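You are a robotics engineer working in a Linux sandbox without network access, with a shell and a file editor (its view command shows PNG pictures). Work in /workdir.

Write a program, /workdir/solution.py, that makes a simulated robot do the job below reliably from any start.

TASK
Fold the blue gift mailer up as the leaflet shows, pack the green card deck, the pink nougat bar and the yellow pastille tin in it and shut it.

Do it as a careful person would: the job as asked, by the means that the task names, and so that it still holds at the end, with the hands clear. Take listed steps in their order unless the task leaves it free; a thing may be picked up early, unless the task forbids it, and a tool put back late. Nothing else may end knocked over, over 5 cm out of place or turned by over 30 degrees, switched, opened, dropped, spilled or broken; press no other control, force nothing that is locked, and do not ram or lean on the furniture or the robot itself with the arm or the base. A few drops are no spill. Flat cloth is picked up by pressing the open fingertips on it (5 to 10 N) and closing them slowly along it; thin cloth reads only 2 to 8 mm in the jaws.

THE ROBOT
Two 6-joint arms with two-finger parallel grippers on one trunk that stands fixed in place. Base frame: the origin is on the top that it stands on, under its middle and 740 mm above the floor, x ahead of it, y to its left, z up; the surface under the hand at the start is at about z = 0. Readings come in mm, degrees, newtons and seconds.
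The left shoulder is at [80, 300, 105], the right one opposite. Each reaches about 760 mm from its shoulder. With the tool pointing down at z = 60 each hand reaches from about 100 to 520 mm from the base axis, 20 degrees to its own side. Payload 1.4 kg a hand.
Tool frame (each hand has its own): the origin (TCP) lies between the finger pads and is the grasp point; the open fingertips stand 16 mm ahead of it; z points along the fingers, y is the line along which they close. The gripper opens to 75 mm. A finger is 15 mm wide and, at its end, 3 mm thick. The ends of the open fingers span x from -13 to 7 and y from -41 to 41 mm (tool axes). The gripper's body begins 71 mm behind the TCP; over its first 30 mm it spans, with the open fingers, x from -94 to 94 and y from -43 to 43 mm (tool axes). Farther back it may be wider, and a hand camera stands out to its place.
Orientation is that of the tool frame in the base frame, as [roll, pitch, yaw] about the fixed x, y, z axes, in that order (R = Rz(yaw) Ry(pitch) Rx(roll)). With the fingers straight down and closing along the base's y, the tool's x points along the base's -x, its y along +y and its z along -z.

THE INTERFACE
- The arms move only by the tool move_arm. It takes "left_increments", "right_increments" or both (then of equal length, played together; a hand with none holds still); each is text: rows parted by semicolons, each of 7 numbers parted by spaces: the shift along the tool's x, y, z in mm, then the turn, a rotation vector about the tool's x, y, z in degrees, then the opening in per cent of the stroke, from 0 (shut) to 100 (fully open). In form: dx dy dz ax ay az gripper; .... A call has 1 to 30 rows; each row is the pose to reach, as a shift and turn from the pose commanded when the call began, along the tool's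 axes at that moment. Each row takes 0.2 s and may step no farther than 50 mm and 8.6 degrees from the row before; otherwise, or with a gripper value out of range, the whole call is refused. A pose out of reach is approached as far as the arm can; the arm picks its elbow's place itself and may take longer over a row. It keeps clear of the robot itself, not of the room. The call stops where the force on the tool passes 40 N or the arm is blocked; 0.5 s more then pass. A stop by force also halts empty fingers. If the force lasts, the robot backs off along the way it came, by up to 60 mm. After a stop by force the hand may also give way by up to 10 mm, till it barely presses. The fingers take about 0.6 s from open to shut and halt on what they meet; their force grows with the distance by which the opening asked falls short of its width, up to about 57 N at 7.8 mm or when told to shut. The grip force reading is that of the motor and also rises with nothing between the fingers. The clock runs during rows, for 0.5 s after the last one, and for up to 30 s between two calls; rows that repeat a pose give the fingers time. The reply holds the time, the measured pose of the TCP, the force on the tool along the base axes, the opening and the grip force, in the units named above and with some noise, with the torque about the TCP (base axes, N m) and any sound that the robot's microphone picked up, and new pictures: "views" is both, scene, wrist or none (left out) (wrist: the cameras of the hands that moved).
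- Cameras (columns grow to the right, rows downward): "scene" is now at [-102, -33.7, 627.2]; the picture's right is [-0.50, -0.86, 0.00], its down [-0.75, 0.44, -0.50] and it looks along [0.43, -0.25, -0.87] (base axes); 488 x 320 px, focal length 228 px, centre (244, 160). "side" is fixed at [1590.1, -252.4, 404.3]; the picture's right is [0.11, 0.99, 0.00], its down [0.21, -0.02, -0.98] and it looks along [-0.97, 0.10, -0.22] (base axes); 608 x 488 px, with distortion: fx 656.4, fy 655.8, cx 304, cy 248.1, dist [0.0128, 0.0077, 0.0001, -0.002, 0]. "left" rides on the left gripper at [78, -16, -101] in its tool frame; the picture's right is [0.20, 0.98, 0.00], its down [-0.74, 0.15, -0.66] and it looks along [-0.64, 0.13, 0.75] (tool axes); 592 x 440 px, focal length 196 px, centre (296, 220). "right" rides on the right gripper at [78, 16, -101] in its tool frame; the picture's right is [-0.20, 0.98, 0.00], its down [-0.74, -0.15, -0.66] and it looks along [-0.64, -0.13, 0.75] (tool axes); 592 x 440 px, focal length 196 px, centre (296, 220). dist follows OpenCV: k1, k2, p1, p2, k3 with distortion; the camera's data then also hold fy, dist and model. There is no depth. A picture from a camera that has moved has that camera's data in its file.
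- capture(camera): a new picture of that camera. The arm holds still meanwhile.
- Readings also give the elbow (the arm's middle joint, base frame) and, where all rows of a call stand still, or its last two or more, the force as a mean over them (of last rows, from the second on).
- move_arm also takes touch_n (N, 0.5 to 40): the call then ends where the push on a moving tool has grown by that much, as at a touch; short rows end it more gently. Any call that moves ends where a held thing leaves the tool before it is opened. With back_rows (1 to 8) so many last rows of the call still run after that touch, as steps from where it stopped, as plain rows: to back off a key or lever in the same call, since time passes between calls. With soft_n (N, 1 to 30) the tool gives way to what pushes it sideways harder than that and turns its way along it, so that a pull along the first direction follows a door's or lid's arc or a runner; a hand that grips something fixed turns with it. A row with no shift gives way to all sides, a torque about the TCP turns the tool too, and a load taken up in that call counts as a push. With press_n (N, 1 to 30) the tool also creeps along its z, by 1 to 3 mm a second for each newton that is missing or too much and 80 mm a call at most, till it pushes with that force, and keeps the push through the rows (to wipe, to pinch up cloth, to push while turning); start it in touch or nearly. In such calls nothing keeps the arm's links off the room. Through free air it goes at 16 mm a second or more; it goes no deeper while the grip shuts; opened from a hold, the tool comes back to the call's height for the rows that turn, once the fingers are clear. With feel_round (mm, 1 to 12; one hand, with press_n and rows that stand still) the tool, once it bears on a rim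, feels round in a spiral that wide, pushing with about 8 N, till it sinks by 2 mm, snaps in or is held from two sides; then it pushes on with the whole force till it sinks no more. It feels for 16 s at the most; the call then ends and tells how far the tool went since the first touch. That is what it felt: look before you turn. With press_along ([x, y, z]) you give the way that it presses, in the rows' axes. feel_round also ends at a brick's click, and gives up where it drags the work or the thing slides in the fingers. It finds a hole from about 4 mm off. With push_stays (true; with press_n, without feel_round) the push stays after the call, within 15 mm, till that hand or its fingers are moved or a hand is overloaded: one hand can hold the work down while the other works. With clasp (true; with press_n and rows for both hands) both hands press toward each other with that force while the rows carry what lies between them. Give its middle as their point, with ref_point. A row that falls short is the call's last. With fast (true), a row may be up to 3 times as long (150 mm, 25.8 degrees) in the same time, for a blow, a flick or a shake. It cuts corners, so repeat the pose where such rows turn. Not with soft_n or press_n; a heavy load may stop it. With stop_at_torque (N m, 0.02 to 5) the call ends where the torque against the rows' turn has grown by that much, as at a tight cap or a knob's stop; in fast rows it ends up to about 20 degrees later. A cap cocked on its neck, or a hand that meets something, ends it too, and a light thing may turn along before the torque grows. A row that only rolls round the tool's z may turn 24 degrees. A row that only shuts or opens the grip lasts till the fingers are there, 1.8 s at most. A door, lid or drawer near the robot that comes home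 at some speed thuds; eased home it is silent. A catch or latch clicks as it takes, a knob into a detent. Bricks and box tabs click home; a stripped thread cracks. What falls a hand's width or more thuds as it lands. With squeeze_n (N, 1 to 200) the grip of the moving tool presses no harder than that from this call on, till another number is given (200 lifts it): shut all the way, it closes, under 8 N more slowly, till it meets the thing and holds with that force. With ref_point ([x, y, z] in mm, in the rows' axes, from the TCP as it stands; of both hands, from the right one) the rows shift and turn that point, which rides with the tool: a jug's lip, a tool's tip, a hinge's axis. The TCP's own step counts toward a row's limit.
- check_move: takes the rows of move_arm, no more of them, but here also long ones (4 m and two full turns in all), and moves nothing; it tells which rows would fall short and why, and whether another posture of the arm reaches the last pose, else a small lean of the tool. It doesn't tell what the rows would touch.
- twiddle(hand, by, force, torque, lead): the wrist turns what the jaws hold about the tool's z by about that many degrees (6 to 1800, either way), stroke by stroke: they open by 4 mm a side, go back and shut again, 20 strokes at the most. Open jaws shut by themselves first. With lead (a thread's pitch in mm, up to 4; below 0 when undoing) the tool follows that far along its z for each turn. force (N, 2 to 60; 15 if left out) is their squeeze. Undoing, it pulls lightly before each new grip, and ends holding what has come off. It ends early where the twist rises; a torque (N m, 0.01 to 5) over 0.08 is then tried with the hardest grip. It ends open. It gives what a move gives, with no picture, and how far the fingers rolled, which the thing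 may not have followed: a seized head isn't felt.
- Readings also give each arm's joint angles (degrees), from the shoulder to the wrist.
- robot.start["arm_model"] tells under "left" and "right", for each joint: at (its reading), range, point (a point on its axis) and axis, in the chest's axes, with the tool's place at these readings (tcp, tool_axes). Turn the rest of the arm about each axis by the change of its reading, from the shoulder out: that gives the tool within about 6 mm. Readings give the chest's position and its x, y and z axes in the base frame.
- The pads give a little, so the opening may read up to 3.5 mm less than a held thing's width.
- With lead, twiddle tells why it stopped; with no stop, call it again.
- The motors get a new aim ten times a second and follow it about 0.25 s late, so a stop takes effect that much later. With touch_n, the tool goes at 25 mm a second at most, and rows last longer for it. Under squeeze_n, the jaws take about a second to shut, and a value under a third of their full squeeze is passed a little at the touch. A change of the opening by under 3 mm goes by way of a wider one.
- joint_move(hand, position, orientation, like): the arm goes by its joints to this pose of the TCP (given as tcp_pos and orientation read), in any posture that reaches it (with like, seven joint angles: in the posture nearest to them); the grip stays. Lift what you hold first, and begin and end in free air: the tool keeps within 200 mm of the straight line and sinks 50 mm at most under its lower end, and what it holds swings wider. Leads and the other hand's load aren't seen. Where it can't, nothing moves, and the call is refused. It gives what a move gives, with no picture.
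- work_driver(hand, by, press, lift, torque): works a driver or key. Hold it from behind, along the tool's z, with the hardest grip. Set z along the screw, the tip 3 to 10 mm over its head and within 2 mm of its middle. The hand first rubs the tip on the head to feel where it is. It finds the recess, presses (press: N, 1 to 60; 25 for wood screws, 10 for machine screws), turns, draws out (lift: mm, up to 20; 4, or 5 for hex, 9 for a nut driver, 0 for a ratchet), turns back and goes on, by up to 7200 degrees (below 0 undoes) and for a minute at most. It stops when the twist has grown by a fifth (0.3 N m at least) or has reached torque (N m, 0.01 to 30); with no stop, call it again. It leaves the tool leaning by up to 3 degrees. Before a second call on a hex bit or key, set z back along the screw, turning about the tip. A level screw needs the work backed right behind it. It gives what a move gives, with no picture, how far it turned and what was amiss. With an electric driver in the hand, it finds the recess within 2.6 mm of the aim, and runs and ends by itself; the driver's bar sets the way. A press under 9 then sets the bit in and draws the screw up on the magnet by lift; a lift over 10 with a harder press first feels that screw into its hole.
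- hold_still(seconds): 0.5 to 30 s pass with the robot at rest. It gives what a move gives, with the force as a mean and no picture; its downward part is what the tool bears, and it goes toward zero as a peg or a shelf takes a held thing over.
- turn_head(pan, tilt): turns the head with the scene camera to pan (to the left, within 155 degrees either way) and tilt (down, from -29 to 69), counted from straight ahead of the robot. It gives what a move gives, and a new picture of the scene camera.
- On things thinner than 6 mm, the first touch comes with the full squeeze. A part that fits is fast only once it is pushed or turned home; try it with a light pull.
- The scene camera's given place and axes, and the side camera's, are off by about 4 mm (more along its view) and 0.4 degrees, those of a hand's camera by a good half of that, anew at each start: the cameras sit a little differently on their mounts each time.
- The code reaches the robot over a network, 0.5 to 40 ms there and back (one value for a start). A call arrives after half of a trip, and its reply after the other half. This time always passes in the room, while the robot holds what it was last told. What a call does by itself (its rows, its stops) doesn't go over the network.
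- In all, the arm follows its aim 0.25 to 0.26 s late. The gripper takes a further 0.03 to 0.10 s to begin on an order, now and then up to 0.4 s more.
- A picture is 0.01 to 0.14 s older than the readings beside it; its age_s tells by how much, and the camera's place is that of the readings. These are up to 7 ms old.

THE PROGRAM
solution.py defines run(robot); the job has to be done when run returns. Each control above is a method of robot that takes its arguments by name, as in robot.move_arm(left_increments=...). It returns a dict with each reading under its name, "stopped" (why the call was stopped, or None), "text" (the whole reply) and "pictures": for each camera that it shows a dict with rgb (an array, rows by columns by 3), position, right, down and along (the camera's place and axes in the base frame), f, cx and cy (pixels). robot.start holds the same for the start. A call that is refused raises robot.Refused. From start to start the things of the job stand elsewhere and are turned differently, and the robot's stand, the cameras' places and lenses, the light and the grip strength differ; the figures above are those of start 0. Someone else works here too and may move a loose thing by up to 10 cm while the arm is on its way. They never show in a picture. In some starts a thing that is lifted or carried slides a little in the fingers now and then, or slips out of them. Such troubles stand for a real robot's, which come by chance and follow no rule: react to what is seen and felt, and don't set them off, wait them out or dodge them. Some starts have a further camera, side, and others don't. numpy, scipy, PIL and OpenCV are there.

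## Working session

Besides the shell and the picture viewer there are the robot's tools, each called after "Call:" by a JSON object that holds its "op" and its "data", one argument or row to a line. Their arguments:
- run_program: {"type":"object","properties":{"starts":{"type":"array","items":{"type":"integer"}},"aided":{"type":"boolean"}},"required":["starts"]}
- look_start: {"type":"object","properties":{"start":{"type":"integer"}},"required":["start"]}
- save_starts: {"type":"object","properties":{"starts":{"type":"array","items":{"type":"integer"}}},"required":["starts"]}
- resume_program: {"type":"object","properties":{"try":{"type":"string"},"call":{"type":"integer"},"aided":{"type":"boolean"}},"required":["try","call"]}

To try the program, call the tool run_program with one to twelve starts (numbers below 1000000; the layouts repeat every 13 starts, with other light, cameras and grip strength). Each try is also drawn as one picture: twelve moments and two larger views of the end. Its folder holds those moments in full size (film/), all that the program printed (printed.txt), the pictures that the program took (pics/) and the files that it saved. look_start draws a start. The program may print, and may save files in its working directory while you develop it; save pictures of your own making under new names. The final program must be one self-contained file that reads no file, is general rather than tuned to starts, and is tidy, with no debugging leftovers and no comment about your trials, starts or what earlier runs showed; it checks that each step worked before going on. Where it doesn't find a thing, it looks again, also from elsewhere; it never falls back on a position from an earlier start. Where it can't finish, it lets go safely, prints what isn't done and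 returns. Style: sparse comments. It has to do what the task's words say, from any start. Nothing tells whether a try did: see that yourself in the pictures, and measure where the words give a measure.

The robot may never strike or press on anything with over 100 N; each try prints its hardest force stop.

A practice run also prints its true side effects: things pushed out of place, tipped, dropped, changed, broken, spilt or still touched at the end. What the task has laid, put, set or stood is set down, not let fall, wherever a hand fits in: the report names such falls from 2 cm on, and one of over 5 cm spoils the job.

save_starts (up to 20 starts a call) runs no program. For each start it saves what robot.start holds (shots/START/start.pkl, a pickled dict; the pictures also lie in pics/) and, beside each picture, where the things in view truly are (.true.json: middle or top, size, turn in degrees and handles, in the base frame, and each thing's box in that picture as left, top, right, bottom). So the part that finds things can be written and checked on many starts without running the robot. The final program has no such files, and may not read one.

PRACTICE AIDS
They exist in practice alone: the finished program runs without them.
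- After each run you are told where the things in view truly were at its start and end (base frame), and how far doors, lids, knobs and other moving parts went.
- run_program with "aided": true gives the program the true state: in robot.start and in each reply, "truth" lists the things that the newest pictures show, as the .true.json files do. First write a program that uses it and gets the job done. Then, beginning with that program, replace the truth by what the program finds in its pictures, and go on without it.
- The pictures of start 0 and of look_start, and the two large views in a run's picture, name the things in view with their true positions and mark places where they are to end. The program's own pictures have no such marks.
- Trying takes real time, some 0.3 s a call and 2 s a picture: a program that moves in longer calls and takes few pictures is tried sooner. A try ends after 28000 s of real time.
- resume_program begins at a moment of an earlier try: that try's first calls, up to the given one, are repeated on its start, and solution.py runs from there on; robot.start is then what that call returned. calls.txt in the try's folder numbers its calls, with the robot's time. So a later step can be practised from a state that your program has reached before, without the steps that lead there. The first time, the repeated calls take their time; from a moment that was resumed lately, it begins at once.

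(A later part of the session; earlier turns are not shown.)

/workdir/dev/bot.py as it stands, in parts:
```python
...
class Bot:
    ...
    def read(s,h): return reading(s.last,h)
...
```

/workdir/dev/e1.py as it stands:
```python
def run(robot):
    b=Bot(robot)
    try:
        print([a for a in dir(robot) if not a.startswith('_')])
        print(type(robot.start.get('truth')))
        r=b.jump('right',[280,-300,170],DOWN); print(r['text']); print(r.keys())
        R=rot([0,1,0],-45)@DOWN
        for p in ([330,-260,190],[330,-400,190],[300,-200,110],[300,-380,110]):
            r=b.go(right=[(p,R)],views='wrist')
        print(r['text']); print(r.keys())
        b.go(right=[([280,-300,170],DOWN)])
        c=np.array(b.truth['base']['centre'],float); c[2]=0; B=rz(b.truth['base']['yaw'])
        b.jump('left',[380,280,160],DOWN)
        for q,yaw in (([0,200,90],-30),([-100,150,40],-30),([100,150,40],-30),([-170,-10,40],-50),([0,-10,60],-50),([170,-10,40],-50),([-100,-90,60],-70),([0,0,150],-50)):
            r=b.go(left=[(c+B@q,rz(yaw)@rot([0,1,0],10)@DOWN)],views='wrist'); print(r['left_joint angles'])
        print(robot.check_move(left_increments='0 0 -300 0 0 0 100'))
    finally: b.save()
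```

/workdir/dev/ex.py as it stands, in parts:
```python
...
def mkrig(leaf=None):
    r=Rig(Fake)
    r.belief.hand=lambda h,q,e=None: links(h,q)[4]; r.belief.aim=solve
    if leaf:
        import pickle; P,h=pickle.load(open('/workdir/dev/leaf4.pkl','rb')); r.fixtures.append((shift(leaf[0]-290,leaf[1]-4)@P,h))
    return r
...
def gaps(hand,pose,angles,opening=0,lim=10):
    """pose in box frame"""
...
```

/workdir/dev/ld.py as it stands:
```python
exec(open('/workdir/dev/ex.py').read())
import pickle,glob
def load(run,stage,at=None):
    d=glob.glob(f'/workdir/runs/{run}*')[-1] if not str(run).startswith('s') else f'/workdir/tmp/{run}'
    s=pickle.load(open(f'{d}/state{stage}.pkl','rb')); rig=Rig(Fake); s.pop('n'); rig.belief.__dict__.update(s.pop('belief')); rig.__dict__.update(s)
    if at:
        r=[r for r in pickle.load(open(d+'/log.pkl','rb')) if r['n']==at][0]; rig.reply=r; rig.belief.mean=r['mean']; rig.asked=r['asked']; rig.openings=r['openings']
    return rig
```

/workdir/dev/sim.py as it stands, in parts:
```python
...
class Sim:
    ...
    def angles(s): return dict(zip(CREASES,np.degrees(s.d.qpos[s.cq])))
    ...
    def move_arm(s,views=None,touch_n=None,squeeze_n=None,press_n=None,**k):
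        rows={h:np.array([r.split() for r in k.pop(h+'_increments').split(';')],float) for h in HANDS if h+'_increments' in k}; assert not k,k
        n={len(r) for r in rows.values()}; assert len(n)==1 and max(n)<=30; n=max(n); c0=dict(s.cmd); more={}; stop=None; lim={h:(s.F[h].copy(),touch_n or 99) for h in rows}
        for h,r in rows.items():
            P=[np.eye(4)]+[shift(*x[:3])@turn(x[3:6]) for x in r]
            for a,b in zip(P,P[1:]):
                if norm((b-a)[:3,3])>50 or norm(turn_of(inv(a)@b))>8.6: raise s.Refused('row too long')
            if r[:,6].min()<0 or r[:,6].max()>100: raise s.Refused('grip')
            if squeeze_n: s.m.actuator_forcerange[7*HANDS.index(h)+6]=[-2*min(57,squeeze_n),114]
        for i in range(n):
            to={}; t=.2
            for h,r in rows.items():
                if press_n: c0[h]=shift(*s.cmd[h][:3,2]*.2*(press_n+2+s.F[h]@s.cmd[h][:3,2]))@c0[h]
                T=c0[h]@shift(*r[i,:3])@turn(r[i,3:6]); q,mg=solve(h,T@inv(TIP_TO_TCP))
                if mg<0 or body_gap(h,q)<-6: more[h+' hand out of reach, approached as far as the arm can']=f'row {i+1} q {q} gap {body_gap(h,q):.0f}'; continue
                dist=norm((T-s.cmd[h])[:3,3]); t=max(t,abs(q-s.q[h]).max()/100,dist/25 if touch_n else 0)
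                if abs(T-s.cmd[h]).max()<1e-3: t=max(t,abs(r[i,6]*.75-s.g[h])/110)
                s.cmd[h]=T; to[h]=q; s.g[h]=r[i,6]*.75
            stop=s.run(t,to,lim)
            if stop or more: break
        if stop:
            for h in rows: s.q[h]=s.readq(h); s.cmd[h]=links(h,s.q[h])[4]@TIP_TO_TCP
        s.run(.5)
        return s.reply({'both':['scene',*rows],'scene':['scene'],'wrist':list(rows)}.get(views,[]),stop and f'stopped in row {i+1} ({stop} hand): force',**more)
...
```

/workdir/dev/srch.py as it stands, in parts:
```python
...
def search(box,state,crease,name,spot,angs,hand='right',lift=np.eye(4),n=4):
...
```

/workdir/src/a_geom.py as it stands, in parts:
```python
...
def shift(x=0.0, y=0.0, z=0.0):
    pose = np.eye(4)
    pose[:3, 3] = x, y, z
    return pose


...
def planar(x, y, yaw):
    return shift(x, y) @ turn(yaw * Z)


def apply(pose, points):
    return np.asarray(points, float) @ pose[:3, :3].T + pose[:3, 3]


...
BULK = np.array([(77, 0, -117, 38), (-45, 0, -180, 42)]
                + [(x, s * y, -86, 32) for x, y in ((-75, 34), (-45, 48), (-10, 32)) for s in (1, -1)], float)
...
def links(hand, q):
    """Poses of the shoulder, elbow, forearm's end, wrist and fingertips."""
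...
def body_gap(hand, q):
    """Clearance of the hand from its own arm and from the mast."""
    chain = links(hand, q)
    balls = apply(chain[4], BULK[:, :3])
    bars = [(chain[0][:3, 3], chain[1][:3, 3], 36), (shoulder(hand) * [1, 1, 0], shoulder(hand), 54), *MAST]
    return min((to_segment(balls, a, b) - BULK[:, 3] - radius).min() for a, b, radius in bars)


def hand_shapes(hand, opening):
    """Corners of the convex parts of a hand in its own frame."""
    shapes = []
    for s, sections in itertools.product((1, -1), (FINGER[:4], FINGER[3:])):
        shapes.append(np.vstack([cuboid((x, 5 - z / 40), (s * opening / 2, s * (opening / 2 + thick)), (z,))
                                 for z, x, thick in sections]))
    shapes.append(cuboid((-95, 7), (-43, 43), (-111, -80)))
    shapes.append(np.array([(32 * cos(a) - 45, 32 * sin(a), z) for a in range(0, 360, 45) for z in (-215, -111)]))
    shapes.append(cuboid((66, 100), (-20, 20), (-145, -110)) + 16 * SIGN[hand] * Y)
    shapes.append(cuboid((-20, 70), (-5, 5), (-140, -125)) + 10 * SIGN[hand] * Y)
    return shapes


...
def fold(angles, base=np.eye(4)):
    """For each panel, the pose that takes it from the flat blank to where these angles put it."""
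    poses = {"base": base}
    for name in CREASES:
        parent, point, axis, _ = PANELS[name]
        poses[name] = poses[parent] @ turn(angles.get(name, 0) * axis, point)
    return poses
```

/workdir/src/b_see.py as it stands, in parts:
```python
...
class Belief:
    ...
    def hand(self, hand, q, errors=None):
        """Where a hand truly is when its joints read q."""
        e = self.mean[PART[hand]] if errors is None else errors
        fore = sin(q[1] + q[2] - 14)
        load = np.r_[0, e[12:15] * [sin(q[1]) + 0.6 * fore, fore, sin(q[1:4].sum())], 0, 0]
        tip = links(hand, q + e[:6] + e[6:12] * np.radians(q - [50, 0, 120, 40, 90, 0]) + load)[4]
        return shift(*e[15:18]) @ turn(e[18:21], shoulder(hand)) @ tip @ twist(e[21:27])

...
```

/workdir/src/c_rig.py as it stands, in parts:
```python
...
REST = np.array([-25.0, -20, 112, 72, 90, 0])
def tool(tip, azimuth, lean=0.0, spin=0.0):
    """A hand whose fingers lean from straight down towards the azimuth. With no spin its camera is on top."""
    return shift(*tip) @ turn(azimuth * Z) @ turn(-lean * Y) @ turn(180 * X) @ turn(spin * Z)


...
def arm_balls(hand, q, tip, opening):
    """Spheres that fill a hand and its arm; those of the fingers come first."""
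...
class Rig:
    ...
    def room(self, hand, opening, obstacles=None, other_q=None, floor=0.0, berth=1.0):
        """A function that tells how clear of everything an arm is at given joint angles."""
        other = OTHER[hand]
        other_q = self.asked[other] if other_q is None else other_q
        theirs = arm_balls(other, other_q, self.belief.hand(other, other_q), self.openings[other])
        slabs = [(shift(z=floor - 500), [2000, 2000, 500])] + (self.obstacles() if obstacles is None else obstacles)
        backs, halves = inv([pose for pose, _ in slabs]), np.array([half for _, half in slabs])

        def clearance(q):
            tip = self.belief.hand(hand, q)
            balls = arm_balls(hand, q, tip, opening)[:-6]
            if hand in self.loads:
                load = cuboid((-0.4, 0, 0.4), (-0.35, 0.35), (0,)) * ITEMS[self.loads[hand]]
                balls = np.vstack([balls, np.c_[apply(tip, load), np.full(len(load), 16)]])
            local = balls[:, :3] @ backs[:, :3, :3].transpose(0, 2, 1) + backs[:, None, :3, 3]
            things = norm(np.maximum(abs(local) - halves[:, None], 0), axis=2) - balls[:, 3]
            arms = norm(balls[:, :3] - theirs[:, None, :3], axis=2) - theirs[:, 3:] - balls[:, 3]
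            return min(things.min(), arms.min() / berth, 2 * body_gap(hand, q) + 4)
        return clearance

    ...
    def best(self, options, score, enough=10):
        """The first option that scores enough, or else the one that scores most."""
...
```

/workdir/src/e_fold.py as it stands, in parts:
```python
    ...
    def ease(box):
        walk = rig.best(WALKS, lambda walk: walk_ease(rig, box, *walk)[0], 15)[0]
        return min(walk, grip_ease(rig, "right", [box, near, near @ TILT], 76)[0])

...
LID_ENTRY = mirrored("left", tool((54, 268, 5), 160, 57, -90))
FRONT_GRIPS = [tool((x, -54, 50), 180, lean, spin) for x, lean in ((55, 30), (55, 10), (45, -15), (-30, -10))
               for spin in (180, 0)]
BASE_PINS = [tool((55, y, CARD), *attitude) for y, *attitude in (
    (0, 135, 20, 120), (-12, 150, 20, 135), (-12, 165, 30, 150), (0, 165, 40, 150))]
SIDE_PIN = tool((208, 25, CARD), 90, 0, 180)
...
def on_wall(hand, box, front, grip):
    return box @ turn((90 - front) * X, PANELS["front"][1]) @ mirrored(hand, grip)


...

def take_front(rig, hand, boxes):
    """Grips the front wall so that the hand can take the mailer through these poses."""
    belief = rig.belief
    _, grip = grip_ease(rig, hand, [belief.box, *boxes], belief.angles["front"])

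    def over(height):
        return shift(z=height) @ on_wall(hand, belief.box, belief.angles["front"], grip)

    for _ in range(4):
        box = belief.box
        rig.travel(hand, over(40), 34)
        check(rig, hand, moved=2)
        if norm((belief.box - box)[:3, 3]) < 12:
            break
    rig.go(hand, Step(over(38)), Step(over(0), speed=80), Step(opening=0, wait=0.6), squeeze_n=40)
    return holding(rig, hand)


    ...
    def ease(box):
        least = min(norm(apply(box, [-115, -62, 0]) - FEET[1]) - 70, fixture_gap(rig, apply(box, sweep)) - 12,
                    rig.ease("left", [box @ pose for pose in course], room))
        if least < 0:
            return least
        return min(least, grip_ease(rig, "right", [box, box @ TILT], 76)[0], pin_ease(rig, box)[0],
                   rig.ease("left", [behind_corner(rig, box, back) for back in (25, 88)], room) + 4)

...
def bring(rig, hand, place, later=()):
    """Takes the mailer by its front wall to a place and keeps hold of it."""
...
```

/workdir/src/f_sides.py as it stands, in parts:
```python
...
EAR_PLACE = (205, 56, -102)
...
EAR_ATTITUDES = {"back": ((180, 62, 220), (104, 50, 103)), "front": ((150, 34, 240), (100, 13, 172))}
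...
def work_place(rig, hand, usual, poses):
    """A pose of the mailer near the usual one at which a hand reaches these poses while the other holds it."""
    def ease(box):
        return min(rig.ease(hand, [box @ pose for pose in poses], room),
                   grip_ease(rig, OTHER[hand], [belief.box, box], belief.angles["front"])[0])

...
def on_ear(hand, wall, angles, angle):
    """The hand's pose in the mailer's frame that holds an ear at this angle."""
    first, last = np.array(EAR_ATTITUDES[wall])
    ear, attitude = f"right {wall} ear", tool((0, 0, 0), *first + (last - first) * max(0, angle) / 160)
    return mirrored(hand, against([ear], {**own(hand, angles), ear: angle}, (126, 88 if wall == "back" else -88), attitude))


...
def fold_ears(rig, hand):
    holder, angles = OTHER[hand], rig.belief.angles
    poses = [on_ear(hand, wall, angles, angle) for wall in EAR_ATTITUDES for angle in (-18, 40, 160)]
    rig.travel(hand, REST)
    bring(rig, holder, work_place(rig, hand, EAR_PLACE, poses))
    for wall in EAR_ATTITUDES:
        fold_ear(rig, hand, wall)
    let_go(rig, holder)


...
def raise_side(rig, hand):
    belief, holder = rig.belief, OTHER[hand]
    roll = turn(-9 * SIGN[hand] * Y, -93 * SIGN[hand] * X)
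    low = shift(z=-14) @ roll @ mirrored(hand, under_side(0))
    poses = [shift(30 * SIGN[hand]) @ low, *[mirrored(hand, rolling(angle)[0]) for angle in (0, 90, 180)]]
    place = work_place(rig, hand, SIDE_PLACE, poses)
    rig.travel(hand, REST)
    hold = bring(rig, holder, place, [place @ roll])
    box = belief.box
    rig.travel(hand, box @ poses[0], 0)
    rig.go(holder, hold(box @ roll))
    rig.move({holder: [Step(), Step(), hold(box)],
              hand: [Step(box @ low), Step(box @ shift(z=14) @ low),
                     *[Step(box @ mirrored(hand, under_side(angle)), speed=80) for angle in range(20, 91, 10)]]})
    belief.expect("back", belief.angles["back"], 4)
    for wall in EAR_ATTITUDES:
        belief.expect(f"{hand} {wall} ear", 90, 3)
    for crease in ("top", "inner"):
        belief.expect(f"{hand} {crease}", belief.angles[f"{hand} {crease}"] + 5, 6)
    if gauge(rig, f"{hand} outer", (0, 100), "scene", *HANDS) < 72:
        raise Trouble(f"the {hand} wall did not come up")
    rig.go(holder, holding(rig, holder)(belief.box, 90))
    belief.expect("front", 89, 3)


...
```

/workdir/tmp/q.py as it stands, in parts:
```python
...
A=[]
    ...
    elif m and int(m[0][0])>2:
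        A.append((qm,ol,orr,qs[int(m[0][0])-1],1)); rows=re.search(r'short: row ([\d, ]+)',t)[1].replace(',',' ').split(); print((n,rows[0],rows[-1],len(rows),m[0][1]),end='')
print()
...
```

```bash
cd /workdir && cat > tmp/q2.py <<'E'
exec(open('/workdir/tmp/q.py').read().split('hit=np')[0].replace("print((n","0 and print((n"))
L=pickle.load(open('runs/036_start3/log.pkl','rb'))[-1]; A.append((np.delete(L['left_joint angles'],2),0,0,np.delete(L['right_joint angles'],2),1))
hit=np.array([a[4] for a in A])>0
def frames(h,q,o):
    c=links(h,q); return [c[4],c[4]@shift(y=o/2),c[4]@shift(y=-o/2),c[3],c[1]]
FL=np.array([frames('left',a[0],a[1]) for a in A]); FR=np.array([frames('right',a[3],a[2]) for a in A])
def dd(a,b): 
    d=(norm(a[:,:,None,:3]-b[:,None,:,:3],axis=3)-a[:,:,None,3]-b[:,None,:,3]); return d
own=[0,0,1,2,1,2,3,3,4,0,0,1,2]
p0=np.array([[77,0,-117,25],[-45,0,-170,35],[-60,-40,-86,20],[-60,40,-86,20],[-20,5,-40,12],[-20,-5,-40,12],[48,0,0,35],[0,0,-74,35],[-60,0,200,35],[-70,0,-95,25],[-20,0,-95,25],[-20,-40,-86,20],[-20,40,-86,20]],float)
def world(F,E):
    P=F[:,own]; return np.concatenate([np.einsum('nkij,kj->nki',P[...,:3,:3],E[:,:3])+P[...,:3,3],np.tile(E[:,3:],(len(F),1,1))],2)
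def g(p): E=p.reshape(-1,4); return dd(world(FL,E),world(FR,E))
def res(p):
    v=g(p).min((1,2)); return np.r_[np.where(hit,v,np.minimum(v,0)),(p-p0.ravel())*.05]
rng=np.random.default_rng(0); out=[]
for k in range(10):
    r=least_squares(res,(p0+rng.normal(0,[12,12,12,4],p0.shape)).ravel(),loss='soft_l1',f_scale=3,max_nfev=40); out.append((r.cost,r.x))
out.sort(key=lambda o:o[0]); print([round(c) for c,x in out])
for c,x in out[:2]: print(x.reshape(-1,4).round().astype(int).tolist())
d=g(out[0][1]); v=d.min((1,2)); print(v[hit].round(),np.sort(v[~hit])[:20].round()); print([tuple(map(int,np.unravel_index(x.argmin(),x.shape))) for x in d[hit]])
E
time python tmp/q2.py
```

```text
[435, 506, 652, 690, 713, 743, 813, 829, 854, 1022]
[[106, 31, -141, 7], [-82, 33, -186, 37], [-91, -56, -95, 8], [-81, 31, -51, 8], [29, -26, -51, 2], [17, -39, -36, 3], [49, 23, 5, 55], [2, -5, -79, 29], [-73, 7, 206, 39], [-107, 0, -120, 12], [-21, -24, -78, 17], [-7, -47, -126, 11], [-27, 23, -122, 35]]
[[82, 23, -115, 12], [-65, 26, -193, 46], [-77, -65, -97, 7], [-110, 41, -128, 8], [-7, 4, -16, 3], [-32, -53, -39, 4], [48, 0, 0, 35], [1, 0, -74, 34], [-60, 0, 200, 35], [-124, 2, -85, 7], [-82, 70, -80, 2], [-18, -64, -94, 5], [-28, 61, -84, 11]]
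[-3. -1.  1.  4. -6. -8.  1.  0. -1.  3.  2.  0.  6.  0.  6. -0.  9.  9.  2. -0.  3. -4. 14. -3.  3.  2.  0. -2.  0. -1.  3.  3.  3.  4.  0.  9.  2.  5. 18.] [-21. -12. -11.  -7.  -6.  -4.  -3.  -2.  -2.  -2.  -1.  -1.  -1.  -1.  -1.  -1.  -1.  -1.  -0.  -0.]
[(9, 6), (1, 9), (1, 6), (9, 1), (1, 0), (1, 9), (9, 12), (2, 9), (1, 0), (1, 0), (1, 12), (9, 1), (1, 3), (1, 3), (1, 12), (9, 6), (2, 9), (9, 3), (1, 0), (1, 3), (2, 1), (9, 1), (2, 12), (2, 1), (1, 0), (9, 12), (1, 12), (1, 12), (1, 3), (1, 12), (1, 3), (1, 9), (1, 3), (5, 10), (4, 2), (10, 2), (5, 6), (5, 10), (2, 9)]
real	2m20.073s
user	2m22.180s
sys	0m25.784s
```

```bash
cd /workdir && grep -A32 "^def bring" src/e_fold.py; grep -A22 "^def free_places" src/e_fold.py; cat > tmp/q.py <<'E'
exec(open('/workdir/dev/ld.py').read())
rig=mkrig()
def bg(a,b): return (norm(apply(a,BULK[:,:3])[:,None]-apply(b,BULK[:,:3]),axis=2)-BULK[:,3]-BULK[:,3:]).min()
box=planar(*EAR_PLACE); A={'front':76,'back':72}
for x,lean in ((55,30),(55,20),(65,20),(55,10),(70,10),(45,-15)):
  for spin in (180,0):
    G=on_wall('left',box,76,tool((x,-54,50),180,lean,spin)); print(x,lean,spin,'ease %.0f'%rig.ease('left',[G]),[[int(bg(G,box@on_ear('right',w,A,a))) for a in(60,100,130,150)] for w in EAR_ATTITUDES])
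E
python tmp/q.py
```

```text
def bring(rig, hand, place, later=()):
    """Takes the mailer by its front wall to a place and keeps hold of it."""
    way = slide_way(rig, place)[4::4]
    hold = take_front(rig, hand, [*way, *later])
    rig.go(hand, *map(hold, way))
    rig.belief.expect_box(place, 5)
    check(rig, "scene", hand)
    return holding(rig, hand)


def get_under_lid(rig):
    """Tilts the blank by its front wall so that the left fingertips fit under the lid."""
    place = lid_place(rig)
    hold = bring(rig, "right", place, [place @ TILT])
    box = rig.belief.box
    rig.travel("left", box @ shift(-38, 0, 20) @ LID_ENTRY, 0)
    rig.go("right", hold(box @ TILT))
    rig.go("left", Step(box @ shift(-33) @ LID_ENTRY), Step(box @ LID_ENTRY, speed=60))
    rig.go("right", hold(box @ shift(-5)))
    let_go(rig, "right")


def pin_down(rig, pin, opening=0):
    rig.travel("right", shift(z=25) @ rig.belief.box @ pin, opening)
    rig.go("right", Step(shift(z=6) @ rig.belief.box @ pin))
    rig.press("right", rig.belief.box @ pin, CARD, 22)


def swing_back(rig, behind, most, least):
    """Bends the back wall to the most angle with the left hand and lets it spring back, to the least or more."""
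    belief = rig.belief
    _, most = rig.best(range(most, most - 16, -3), lambda back: rig.ease("left", [behind(rig, belief.box, back)]), 6)
    there, home = ([Step(behind(rig, belief.box, back)) for back in np.linspace(*ends, 8)]
def free_places(rig, angles, borne, count, low=(190, -200, -120), high=(340, 280, -50)):
    """Poses at which the mailer, folded to these angles, stands clear with the borne points on the table."""
    def free(box):
        there = apply(box, shape)
        return fixture_gap(rig, there) > 10 and feet_gap(there) > 55 and inside_table(rig, apply(box, borne)).min() > 15

    shape, boxes = rim_points(angles), itertools.starmap(planar, rig.random.uniform(low, high, (30000, 3)))
    return list(itertools.islice(filter(free, boxes), count))


def way_length(a, b):
    return norm([*(a - b)[:2, 3], 2 * turn_of(inv(a) @ b)[2]])


def front_place(rig, near):
    """A pose of the blank at which the hands have room to fold its front wall."""
    def appeal(box):
        arms = [(hand, *solve(hand, box @ mirrored(hand, shift(offset) @ LANDING))) for hand, offset in WALKS]
        room = max(min(body_gap(hand, q), 8 * margin, 55) for hand, q, margin in arms)
        return room - way_length(box, near) / 10 - way_length(box, rig.belief.box) / 20

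    def ease(box):
        walk = rig.best(WALKS, lambda walk: walk_ease(rig, box, *walk)[0], 15)[0]
55 30 180 ease 51 [[101, 42, 19, 14], [66, 28, 10, -2]]
55 30 0 ease 25 [[125, 65, 45, 30], [89, 59, 44, 33]]
55 20 180 ease 54 [[82, 23, 2, 1], [46, 10, -6, -17]]
55 20 0 ease -1 [[103, 44, 28, 6], [68, 41, 28, 20]]
65 20 180 ease 47 [[91, 32, 8, 6], [56, 19, 0, -12]]
65 20 0 ease 9 [[111, 52, 33, 16], [76, 47, 34, 24]]
55 10 180 ease 69 [[64, 3, -14, -7], [28, -6, -22, -30]]
55 10 0 ease -26 [[81, 22, 12, -17], [46, 23, 10, 1]]
70 10 180 ease 57 [[78, 17, -6, -3], [42, 5, -12, -25]]
70 10 0 ease -14 [[94, 33, 18, -2], [58, 32, 20, 9]]
45 -15 180 ease 43 [[21, -42, -37, -38], [-10, -39, -53, -49]]
45 -15 0 ease -78 [[24, -29, -28, -52], [-11, -30, -30, -28]]
```

```bash
cd /workdir && python - <<'E'
import re
def sub(f,a,b,n=1):
    s=open(f).read(); assert a in s,(f,a); open(f,'w').write(s.replace(a,b) if n==0 else s.replace(a,b,n))
open('dev/sub.py','w').write('''def sub(f,a,b,n=1):
    import glob
    f=glob.glob('/workdir/src/%s*.py'%f)[0] if len(f)==1 else f
    s=open(f).read(); assert a in s,(f,a); open(f,'w').write(s.replace(a,b) if n==0 else s.replace(a,b,n))
def redef(f,name,text):
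    import glob,re
    f=glob.glob('/workdir/src/%s*.py'%f)[0]
    s=open(f).read(); m=re.search(r'^def %s\\(.*?(?=^\\S|\\Z)'%name,s,re.S|re.M); assert m,name
    tail=m[0][len(m[0].rstrip()):]
    open(f,'w').write(s[:m.start()]+(text.strip('\\n')+tail if text else '')+s[m.end():])
''')
exec(open('dev/sub.py').read())
sub('a','def hand_shapes','''def hands_gap(a, b):
    """Clearance between two hands as the robot reckons it."""
    return (norm(apply(a, BULK[:, :3])[:, None] - apply(b, BULK[:, :3]), axis=2) - BULK[:, 3] - BULK[:, 3:]).min()


def hand_shapes''')
sub('c','''        theirs = arm_balls(other, other_q, self.belief.hand(other, other_q), self.openings[other])
''','''        their_tip = self.belief.hand(other, other_q)
        theirs = arm_balls(other, other_q, their_tip, self.openings[other])
''')
sub('c','arms.min() / berth, 2 * body_gap(hand, q) + 4)','arms.min() / berth, 2 * body_gap(hand, q) + 4, hands_gap(tip, their_tip) + 2)')
sub('e','''for x, lean in ((55, 30), (55, 10), (45, -15), (-30, -10))
               for spin in (180, 0)]
''','''for x, lean in ((55, 30), (55, 10), (45, -15), (-30, -10))
               for spin in (180, 0)]
SIDE_GRIPS = [tool((52, -54, 51), 180, 38, 180), tool((55, -54, 50), 180, 30, 0)]
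''')
redef('e','grip_ease','''
def grip_ease(rig, hand, boxes, front, grips=FRONT_GRIPS):
    """A hand's best grip on the front wall for taking the mailer through these poses, with its ease."""
    clearance = rig.room(hand, 30, rig.fixtures, REST, floor=-15)
    boxes = [*boxes, shift(z=40) @ boxes[0]]
    return rig.best(grips, lambda grip: rig.ease(hand, [on_wall(hand, box, front, grip) for box in boxes], clearance), 20)
''')
sub('e','def take_front(rig, hand, boxes):','def take_front(rig, hand, boxes, grips):')
sub('e','[belief.box, *boxes], belief.angles["front"])','[belief.box, *boxes], belief.angles["front"], grips)')
sub('e','def bring(rig, hand, place, later=()):','def bring(rig, hand, place, later=(), grips=FRONT_GRIPS):')
sub('e','take_front(rig, hand, [*way, *later])','take_front(rig, hand, [*way, *later], grips)')
sub('f','[belief.box, box], belief.angles["front"])[0])','[belief.box, box], belief.angles["front"], SIDE_GRIPS)[0])')
sub('f','work_place(rig, hand, EAR_PLACE, poses))','work_place(rig, hand, EAR_PLACE, poses), grips=SIDE_GRIPS)')
sub('f','[place @ roll])','[place @ roll], SIDE_GRIPS)')
E
grep -n take_front src/*.py | cut -c1-100; sed -i 's/((55,30),(55,20),(65,20),(55,10),(70,10),(45,-15))/((52,38),(55,30))/' tmp/q.py; python tmp/q.py
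sed -i 's/if mg<0 or body_gap(h,q)<-6:/if mg<0 or body_gap(h,q)<-6:/' dev/sim.py; sed -n 160,186p dev/sim.py | cut -c1-250
```

```text
src/e_fold.py:147:def take_front(rig, hand, boxes, grips):
src/e_fold.py:237:    hold = take_front(rig, hand, [*way, *later], grips)
52 38 180 ease 43 [[113, 55, 30, 24], [79, 41, 21, 8]]
52 38 0 ease 25 [[139, 79, 56, 47], [104, 72, 55, 43]]
55 30 180 ease 51 [[101, 42, 19, 14], [66, 28, 10, -2]]
55 30 0 ease 25 [[125, 65, 45, 30], [89, 59, 44, 33]]
        n={len(r) for r in rows.values()}; assert len(n)==1 and max(n)<=30; n=max(n); c0=dict(s.cmd); more={}; stop=None; lim={h:(s.F[h].copy(),touch_n or 99) for h in rows}
        for h,r in rows.items():
            P=[np.eye(4)]+[shift(*x[:3])@turn(x[3:6]) for x in r]
            for a,b in zip(P,P[1:]):
                if norm((b-a)[:3,3])>50 or norm(turn_of(inv(a)@b))>8.6: raise s.Refused('row too long')
            if r[:,6].min()<0 or r[:,6].max()>100: raise s.Refused('grip')
            if squeeze_n: s.m.actuator_forcerange[7*HANDS.index(h)+6]=[-2*min(57,squeeze_n),114]
        for i in range(n):
            to={}; t=.2
            for h,r in rows.items():
                if press_n: c0[h]=shift(*s.cmd[h][:3,2]*.2*(press_n+2+s.F[h]@s.cmd[h][:3,2]))@c0[h]
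                T=c0[h]@shift(*r[i,:3])@turn(r[i,3:6]); q,mg=solve(h,T@inv(TIP_TO_TCP))
                if mg<0 or body_gap(h,q)<-6: more[h+' hand out of reach, approached as far as the arm can']=f'row {i+1} q {q} gap {body_gap(h,q):.0f}'; continue
                dist=norm((T-s.cmd[h])[:3,3]); t=max(t,abs(q-s.q[h]).max()/100,dist/25 if touch_n else 0)
                if abs(T-s.cmd[h]).max()<1e-3: t=max(t,abs(r[i,6]*.75-s.g[h])/110)
                s.cmd[h]=T; to[h]=q; s.g[h]=r[i,6]*.75
            stop=s.run(t,to,lim)
            if stop or more: break
        if stop:
            for h in rows: s.q[h]=s.readq(h); s.cmd[h]=links(h,s.q[h])[4]@TIP_TO_TCP
        s.run(.5)
        return s.reply({'both':['scene',*rows],'scene':['scene'],'wrist':list(rows)}.get(views,[]),stop and f'stopped in row {i+1} ({stop} hand): force',**more)
    def joint_move(s,hand,position,orientation,like=None):
        T=shift(*position); T[:3,:3]=Rotation.from_euler('xyz',orientation,degrees=True).as_matrix(); q,mg=solve(hand,T@inv(TIP_TO_TCP))
        if mg<0: raise s.Refused('no posture')
        s.cmd[hand]=T; s.run(.4+abs(q-s.q[hand]).max()/50,{hand:q}); s.run(.5); return s.reply()
    def check_move(s,**k): return {'text':'every row is in reach'}
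```

```bash
cd /workdir && cat > tmp/q.py <<'E'
exec(open('/workdir/dev/ld.py').read())
rig=mkrig()
box=planar(*EAR_PLACE); A={'front':76,'back':72}
G=on_wall('left',box,76,SIDE_GRIPS[0])
for w,ends in (('front',[(100,13,172),(140,20,212),(150,28,222)]),('back',[(104,50,103),(115,50,113),(115,56,113)])):
  for e in ends:
    EAR_ATTITUDES[w]=(EAR_ATTITUDES[w][0],e); print(w,e)
    for a in(60,100,130,150):
        P=on_ear('right',w,A,a); print('  ',a,int(hands_gap(G,box@P)),int(rig.ease('right',[box@P])),gaps('right',P,{**A,f'right {w} ear':a}),apply(inv(fold({**A,f'right {w} ear':a})[f'right {w} ear']),P[:3,3]))
E
python tmp/q.py
```

```text
front (100, 13, 172)
   60 79 17 {'fin-rfe': -1} [126.  -88.   -8.1]
   100 41 6 {'fin-rfe': -2} [126.  -88.   -3.4]
   130 21 10 {'fin-rfe': 0} [126.  -88.   -8.6]
   150 8 10 {'fin-rfe': 0} [126.  -88.   -9.1]
front (140, 20, 212)
   60 89 40 {'fin-rfe': -2} [126.  -88.   -5.6]
   100 56 25 {'fin-rfe': 0} [126.  -88.   -1.6]
   130 34 11 {'fin-rfe': 0} [126.  -88.   -3.6]
   150 20 -1 {'fin-rfe': -1} [126.  -88.   -4.6]
front (150, 28, 222)
   60 95 46 {'fin-rfe': -2} [126.  -88.   -4.3]
   100 66 29 {'fin-rfe': 0} [126.  -88.   -1.6]
   130 45 11 {'fin-rfe': 0} [126.  -88.   -3.7]
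   150 32 -5 {'fin-rfe': 0} [126.  -88.   -4.6]
back (104, 50, 103)
   60 113 23 {'fin-rbe': -2, 'cam-ri': 9} [126.   88.   -4.8]
   100 56 54 {'fin-rbe': 0} [126.   88.   -3.8]
   130 30 82 {'palm-front': 9, 'palm-rfe': 6, 'fin-rbe': 0} [126.   88.   -2.9]
   150 24 78 {'palm-front': 7, 'palm-rfe': 7, 'fin-rbe': 1} [126.   88.   -2.1]
back (115, 50, 113)
   60 118 23 {'fin-rbe': -3} [126.   88.   -3.5]
   100 64 46 {'fin-rbe': 0} [126.   88.   -3.6]
   130 35 72 {'palm-rfe': 10, 'fin-rbe': 0} [126.   88.   -2.5]
   150 30 87 {'fin-rbe': 1} [126.   88.   -1.7]
back (115, 56, 113)
   60 121 18 {'fin-rbe': -2, 'cam-ri': 6} [126.   88.   -3.4]
   100 68 39 {'fin-rbe': 0, 'cam-ri': 9} [126.   88.   -3.4]
   130 40 64 {'palm-rfe': 3, 'fin-rbe': 0} [126.   88.   -2.2]
   150 35 76 {'palm-front': 4, 'palm-rfe': 4, 'fin-rbe': 1} [126.   88.   -1.3]
```

```bash
cd /workdir && python - <<'E'
exec(open('dev/sub.py').read())
sub('f','(104, 50, 103)','(115, 50, 113)'); sub('f','(100, 13, 172)','(140, 22, 212)')
sub('e','[tool((52, -54, 51), 180, 38, 180), tool((55, -54, 50), 180, 30, 0)]','[tool((52, -54, 51), 180, 38, 180)]')
E
./mk 4 5 035_start3 moves=1
```

```text
resume at call 140
```

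Call:
{"op": "resume_program", "data": {
  "try": "035_start3",
  "call": 140,
  "aided": true
}}

```text
start 3: the program ran to its end; ended at 299 s after 23 calls; force stops 0; side effects: gift box front is still touched; picture: runs/038_start3/film.png
truly, at the start (base frame, mm): blue gift mailer middle [184.0, 52.0, 2.0], turned -112.0 degrees; green card deck middle [422.0, 190.0, 8.0], turned 55.0 degrees; blue gift mailer inside top [188.0, 50.0, 3.0], turned -112.0 degrees; pink nougat bar middle [229.0, -412.0, 8.0], turned 85.0 degrees; yellow pastille tin middle [254.0, -214.0, 8.0], turned 125.0 degrees; mailer leaflet middle [428.0, -342.0, 133.0], turned -94.0 degrees; blue gift mailer left inner wall middle [262.0, 246.0, 2.0], turned to 0.0 degrees (shut 90.0, open 0.0); blue gift mailer left wall top middle [248.0, 209.0, 2.0], turned to 0.0 degrees (shut 90.0, open 0.0); blue gift mailer right lid wing middle [309.0, -116.0, 2.0], turned to 0.0 degrees (shut 90.0, open 0.0); blue gift mailer left back ear middle [309.0, 124.0, 2.0], turned to 0.0 degrees (shut 90.0, open 0.0); blue gift mailer left outer wall middle [233.0, 172.0, 2.0], turned to -0.0 degrees (shut 90.0, open 0.0); blue gift mailer left lid wing middle [391.0, 86.0, 2.0], turned to 0.0 degrees (shut 90.0, open 0.0); blue gift mailer right back ear middle [224.0, -87.0, 2.0], turned to 0.0 degrees (shut 90.0, open 0.0); blue gift mailer right inner wall middle [106.0, -142.0, 2.0], turned to 0.0 degrees (shut 90.0, open 0.0); blue gift mailer right wall top middle [121.0, -106.0, 2.0], turned to 0.0 degrees (shut 90.0, open 0.0); blue gift mailer left front ear middle [144.0, 191.0, 2.0], turned to -0.0 degrees (shut 90.0, open 0.0)
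truly, at the end (base frame, mm): blue gift mailer middle [214.0, -60.0, 2.0], turned -85.0 degrees; green card deck middle [424.0, 365.0, 8.0], turned 120.0 degrees; blue gift mailer inside top [218.0, -60.0, 3.0], turned -85.0 degrees; pink nougat bar middle [229.0, -412.0, 8.0], turned 85.0 degrees; yellow pastille tin middle [73.0, -467.0, 8.0], turned 0.0 degrees; blue gift mailer right front ear middle [162.0, -179.0, 36.0], turned to -0.6 degrees (shut 90.0, open 0.0); blue gift mailer front wall middle [152.0, -66.0, 37.0], turned to 75.9 degrees (shut 90.0, open 0.0); blue gift mailer left front ear middle [167.0, 29.0, 42.0], turned to 82.1 degrees (shut 90.0, open 0.0); blue gift mailer left outer wall middle [202.0, 69.0, 2.0], turned to 0.3 degrees (shut 90.0, open 0.0); blue gift mailer left wall top middle [199.0, 109.0, 2.0], turned to -0.1 degrees (shut 90.0, open 0.0); blue gift mailer right outer wall middle [226.0, -190.0, 2.0], turned to 0.4 degrees (shut 90.0, open 0.0); blue gift mailer left back ear middle [256.0, 41.0, 43.0], turned to 72.9 degrees (shut 90.0, open 0.0); blue gift mailer left inner wall middle [195.0, 148.0, 2.0], turned to 0.1 degrees (shut 90.0, open 0.0); blue gift mailer right wall top middle [230.0, -229.0, 3.0], turned to -0.4 degrees (shut 90.0, open 0.0); blue gift mailer right back ear middle [295.0, -167.0, 33.0], turned to 0.1 degrees (shut 90.0, open 0.0); blue gift mailer back wall middle [286.0, -54.0, 34.0], turned to 61.5 degrees (shut 90.0, open 0.0)
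truly, parts that move: blue gift mailer left inner wall turns from 90 (shut) to 0 (open) degrees: 0 at the start, 0 to 0.1 on the way, 0.1 at the end; blue gift mailer left wall top turns from 90 (shut) to 0 (open) degrees: 0 at the start, -0.1 to 0 on the way, -0.1 at the end; blue gift mailer right lid wing turns from 90 (shut) to 0 (open) degrees: 0 at the start, 0 to 0.8 on the way, 0.8 at the end; blue gift mailer left back ear turns from 90 (shut) to 0 (open) degrees: 0 at the start, 0 to 130.1 on the way, 72.9 at the end; blue gift mailer left outer wall turns from 90 (shut) to 0 (open) degrees: -0 at the start, -0 to 0.3 on the way, 0.3 at the end; blue gift mailer left lid wing turns from 90 (shut) to 0 (open) degrees: 0 at the start, -1.2 to 1.4 on the way, -1.1 at the end; blue gift mailer right back ear turns from 90 (shut) to 0 (open) degrees: 0 at the start, 0 to 0.1 on the way, 0.1 at the end; blue gift mailer right inner wall turns from 90 (shut) to 0 (open) degrees: 0 at the start, 0 to 0.4 on the way, 0.4 at the end
failed
```

```bash
cd /workdir && ./so 038 4 60 220
```

```text
== 4 fold the left ears in
> fold_ears left call 140 t251
 m 141 t254 l d[0 0 0] F[2 1 1] o0.0 | 224 18 2 -85 0 F76 B72
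 > work_place left (205,56,-102) .. call 141 t254
 < work_place [213. -51. 0. -83.]
 > bring right [213. -51. 0. -83.] call 141 t254
 m 142 t259 r d[1 -1 0] F[0 1 2] o34.1 | 224 18 2 -85 0
 fit 143 r 0.98 box [223.3 23.1 -84.9] err [-0.7 5.1 0.1] z2 t0 F 77/76 B 73/72
 m 144 t263 r d[0 -1 0] F[0 -1 1] o2.6 | 222 18 2 -85 0
 m 145 t266 r d[0 -1 1] F[0 1 0] o2.6 | 210 -55 3 -83 1 B70
 fit 147 sr 0.87 box [215.6 -48.9 -83.6] err [5.6 6.1 -0.6] z3 t1 F 77/76 B 73/70
 > fold_ear left back call 147 t266
 m 148 t269 l d[1 2 0] F[-2 -1 0] o0.0 | 210 -56 3 -83 1
 fit 149 l 0.94 box [214.3 -49.6 -82.6] err [4.3 6.4 0.4] z3 t1 F 77/76 B 72/70
 m 150 t274 l d[0 3 -1] F[1 3 -1] o0.0 | 215 -65 2 -86 0 lbe102
 m 151 t275 l d[-1 3 -1] F[0 3 0] o0.0 | 215 -65 2 -86 0 B65 lbe116
 m 152 t280 l d[0 2 1] F[-1 2 0] o0.0 | 215 -65 2 -86 0 B60 lbe130
 m 153 t284 l d[0 1 -2] F[-1 -1 -2] o0.0 | 214 -62 2 -85 0 lbe73
 fit 155 ls 0.83 box [217.2 -55.8 -84.1] err [3.2 6.2 0.9] z2 t0 F 76/76 B 61/61 lbe 93/73
 > fold_ear left front call 155 t284
 m 156 t288 l d[-1 2 1] F[0 0 0] o0.0 | 214 -62 2 -85 0
 fit 157 l 0.89 box [216.9 -55.5 -84.2] err [2.9 6.5 0.8] z2 t0 F 76/76 B 61/61 lbe 93/73
 m 158 t292 l d[-3 9 -4] F[-1 3 0] o0.0 | 218 -63 2 -86 0 lfe106
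 m 159 t292 l d[-2 9 -3] F[0 4 0] o0.0 | 217 -63 2 -86 0 lfe124
 m 160 t296 l d[-1 9 -1] F[0 3 1] o0.0 | 216 -62 2 -85 0 lfe146
 m 161 t298 l d[-1 1 0] F[2 0 -1] o0.0 | 214 -60 2 -85 0 lfe82
 fit 163 ls 0.90 box [216.2 -55.2 -84.2] err [2.2 4.8 0.8] z2 t0 F 78/76 B 61/62 lfe 1/82 lbe 93/73
FAILED ['run:1766', '<lambda>:1685', 'fold_ears:1621', 'fold_ear:1612'] Trouble('the left front ear does not stay in')
end t298.5 {} box [216.2 -55.2 -84.2] err [2.2 4.8 0.8] z2 t0 F 78/76 B 61/62 lfe 1/82 lbe 93/73
items ([424.0, 365.0, 8.0], 120.0, 0) ([229.0, -412.0, 8.0], 85.0, 0) ([73.0, -467.0, 8.0], 0.0, 0)
```

```bash
cd /workdir && cat dev/mont.py; grep -A16 "^def agreement" src/b_see.py; rm -f tmp/a.png; python - <<'E'
import cv2,numpy as np,pickle
d='runs/038_start3/'
ims=[cv2.resize(cv2.imread(d+f),(592,440)) for f in('ov_155_l.jpg','ov_155_s.jpg','ov_163_l.jpg','ov_163_s.jpg')]
cv2.imwrite('tmp/a.png',np.vstack([np.hstack(ims[:2]),np.hstack(ims[2:])]))
E
```

```text
import sys,cv2,numpy as np
# usage: mont.py out cols scale files...   (wrist pictures are turned upright)
out,cols,sc=sys.argv[1],int(sys.argv[2]),float(sys.argv[3])
ims=[]
for f in sys.argv[4:]:
    crop=None
    if '@' in f: f,c=f.split('@'); crop=list(map(int,c.split(',')))
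    im=cv2.imread(f)
    if f.endswith(('_left.png','_right.png')): im=im[::-1,::-1].copy()
    if crop: im=im[crop[1]:crop[3],crop[0]:crop[2]]
    im=cv2.resize(im,None,fx=sc,fy=sc,interpolation=cv2.INTER_CUBIC if sc>1 else cv2.INTER_AREA)
    cv2.putText(im,f.split('/')[-1][:-4],(3,14),0,0.5,(0,0,255),1); ims.append(im)
H=max(i.shape[0] for i in ims);W=max(i.shape[1] for i in ims)
ims=[cv2.copyMakeBorder(i,0,H-i.shape[0],0,W-i.shape[1],0) for i in ims]
while len(ims)%cols: ims.append(ims[0]*0)
cv2.imwrite(out,np.vstack([np.hstack(ims[i:i+cols]) for i in range(0,len(ims),cols)]))
def agreement(views, panels):
    """How much more blue than other colours shows where these panels would be."""
    return sum(((2 * view.blue - 1) * (view.card(panels) > view.hidden)).sum() for view in views)


def find_moved(view, belief, reach):
    """Best place of the mailer, folded as it is, within this reach of where it was."""
    best = belief.box
    for step, count in ((reach / 5, 5), (reach / 20, 2)):
        steps = step * np.arange(-count, count + 1)
        best = max((best @ planar(*change) for change in itertools.product(steps, steps, steps[1:-1] / 3)),
                   key=lambda box: agreement([view], fold(belief.angles, box)))
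    return best


def find_fingertips(belief, views):
    """Corrects a hand camera's place by where the open fingertips show in its pictures."""
```

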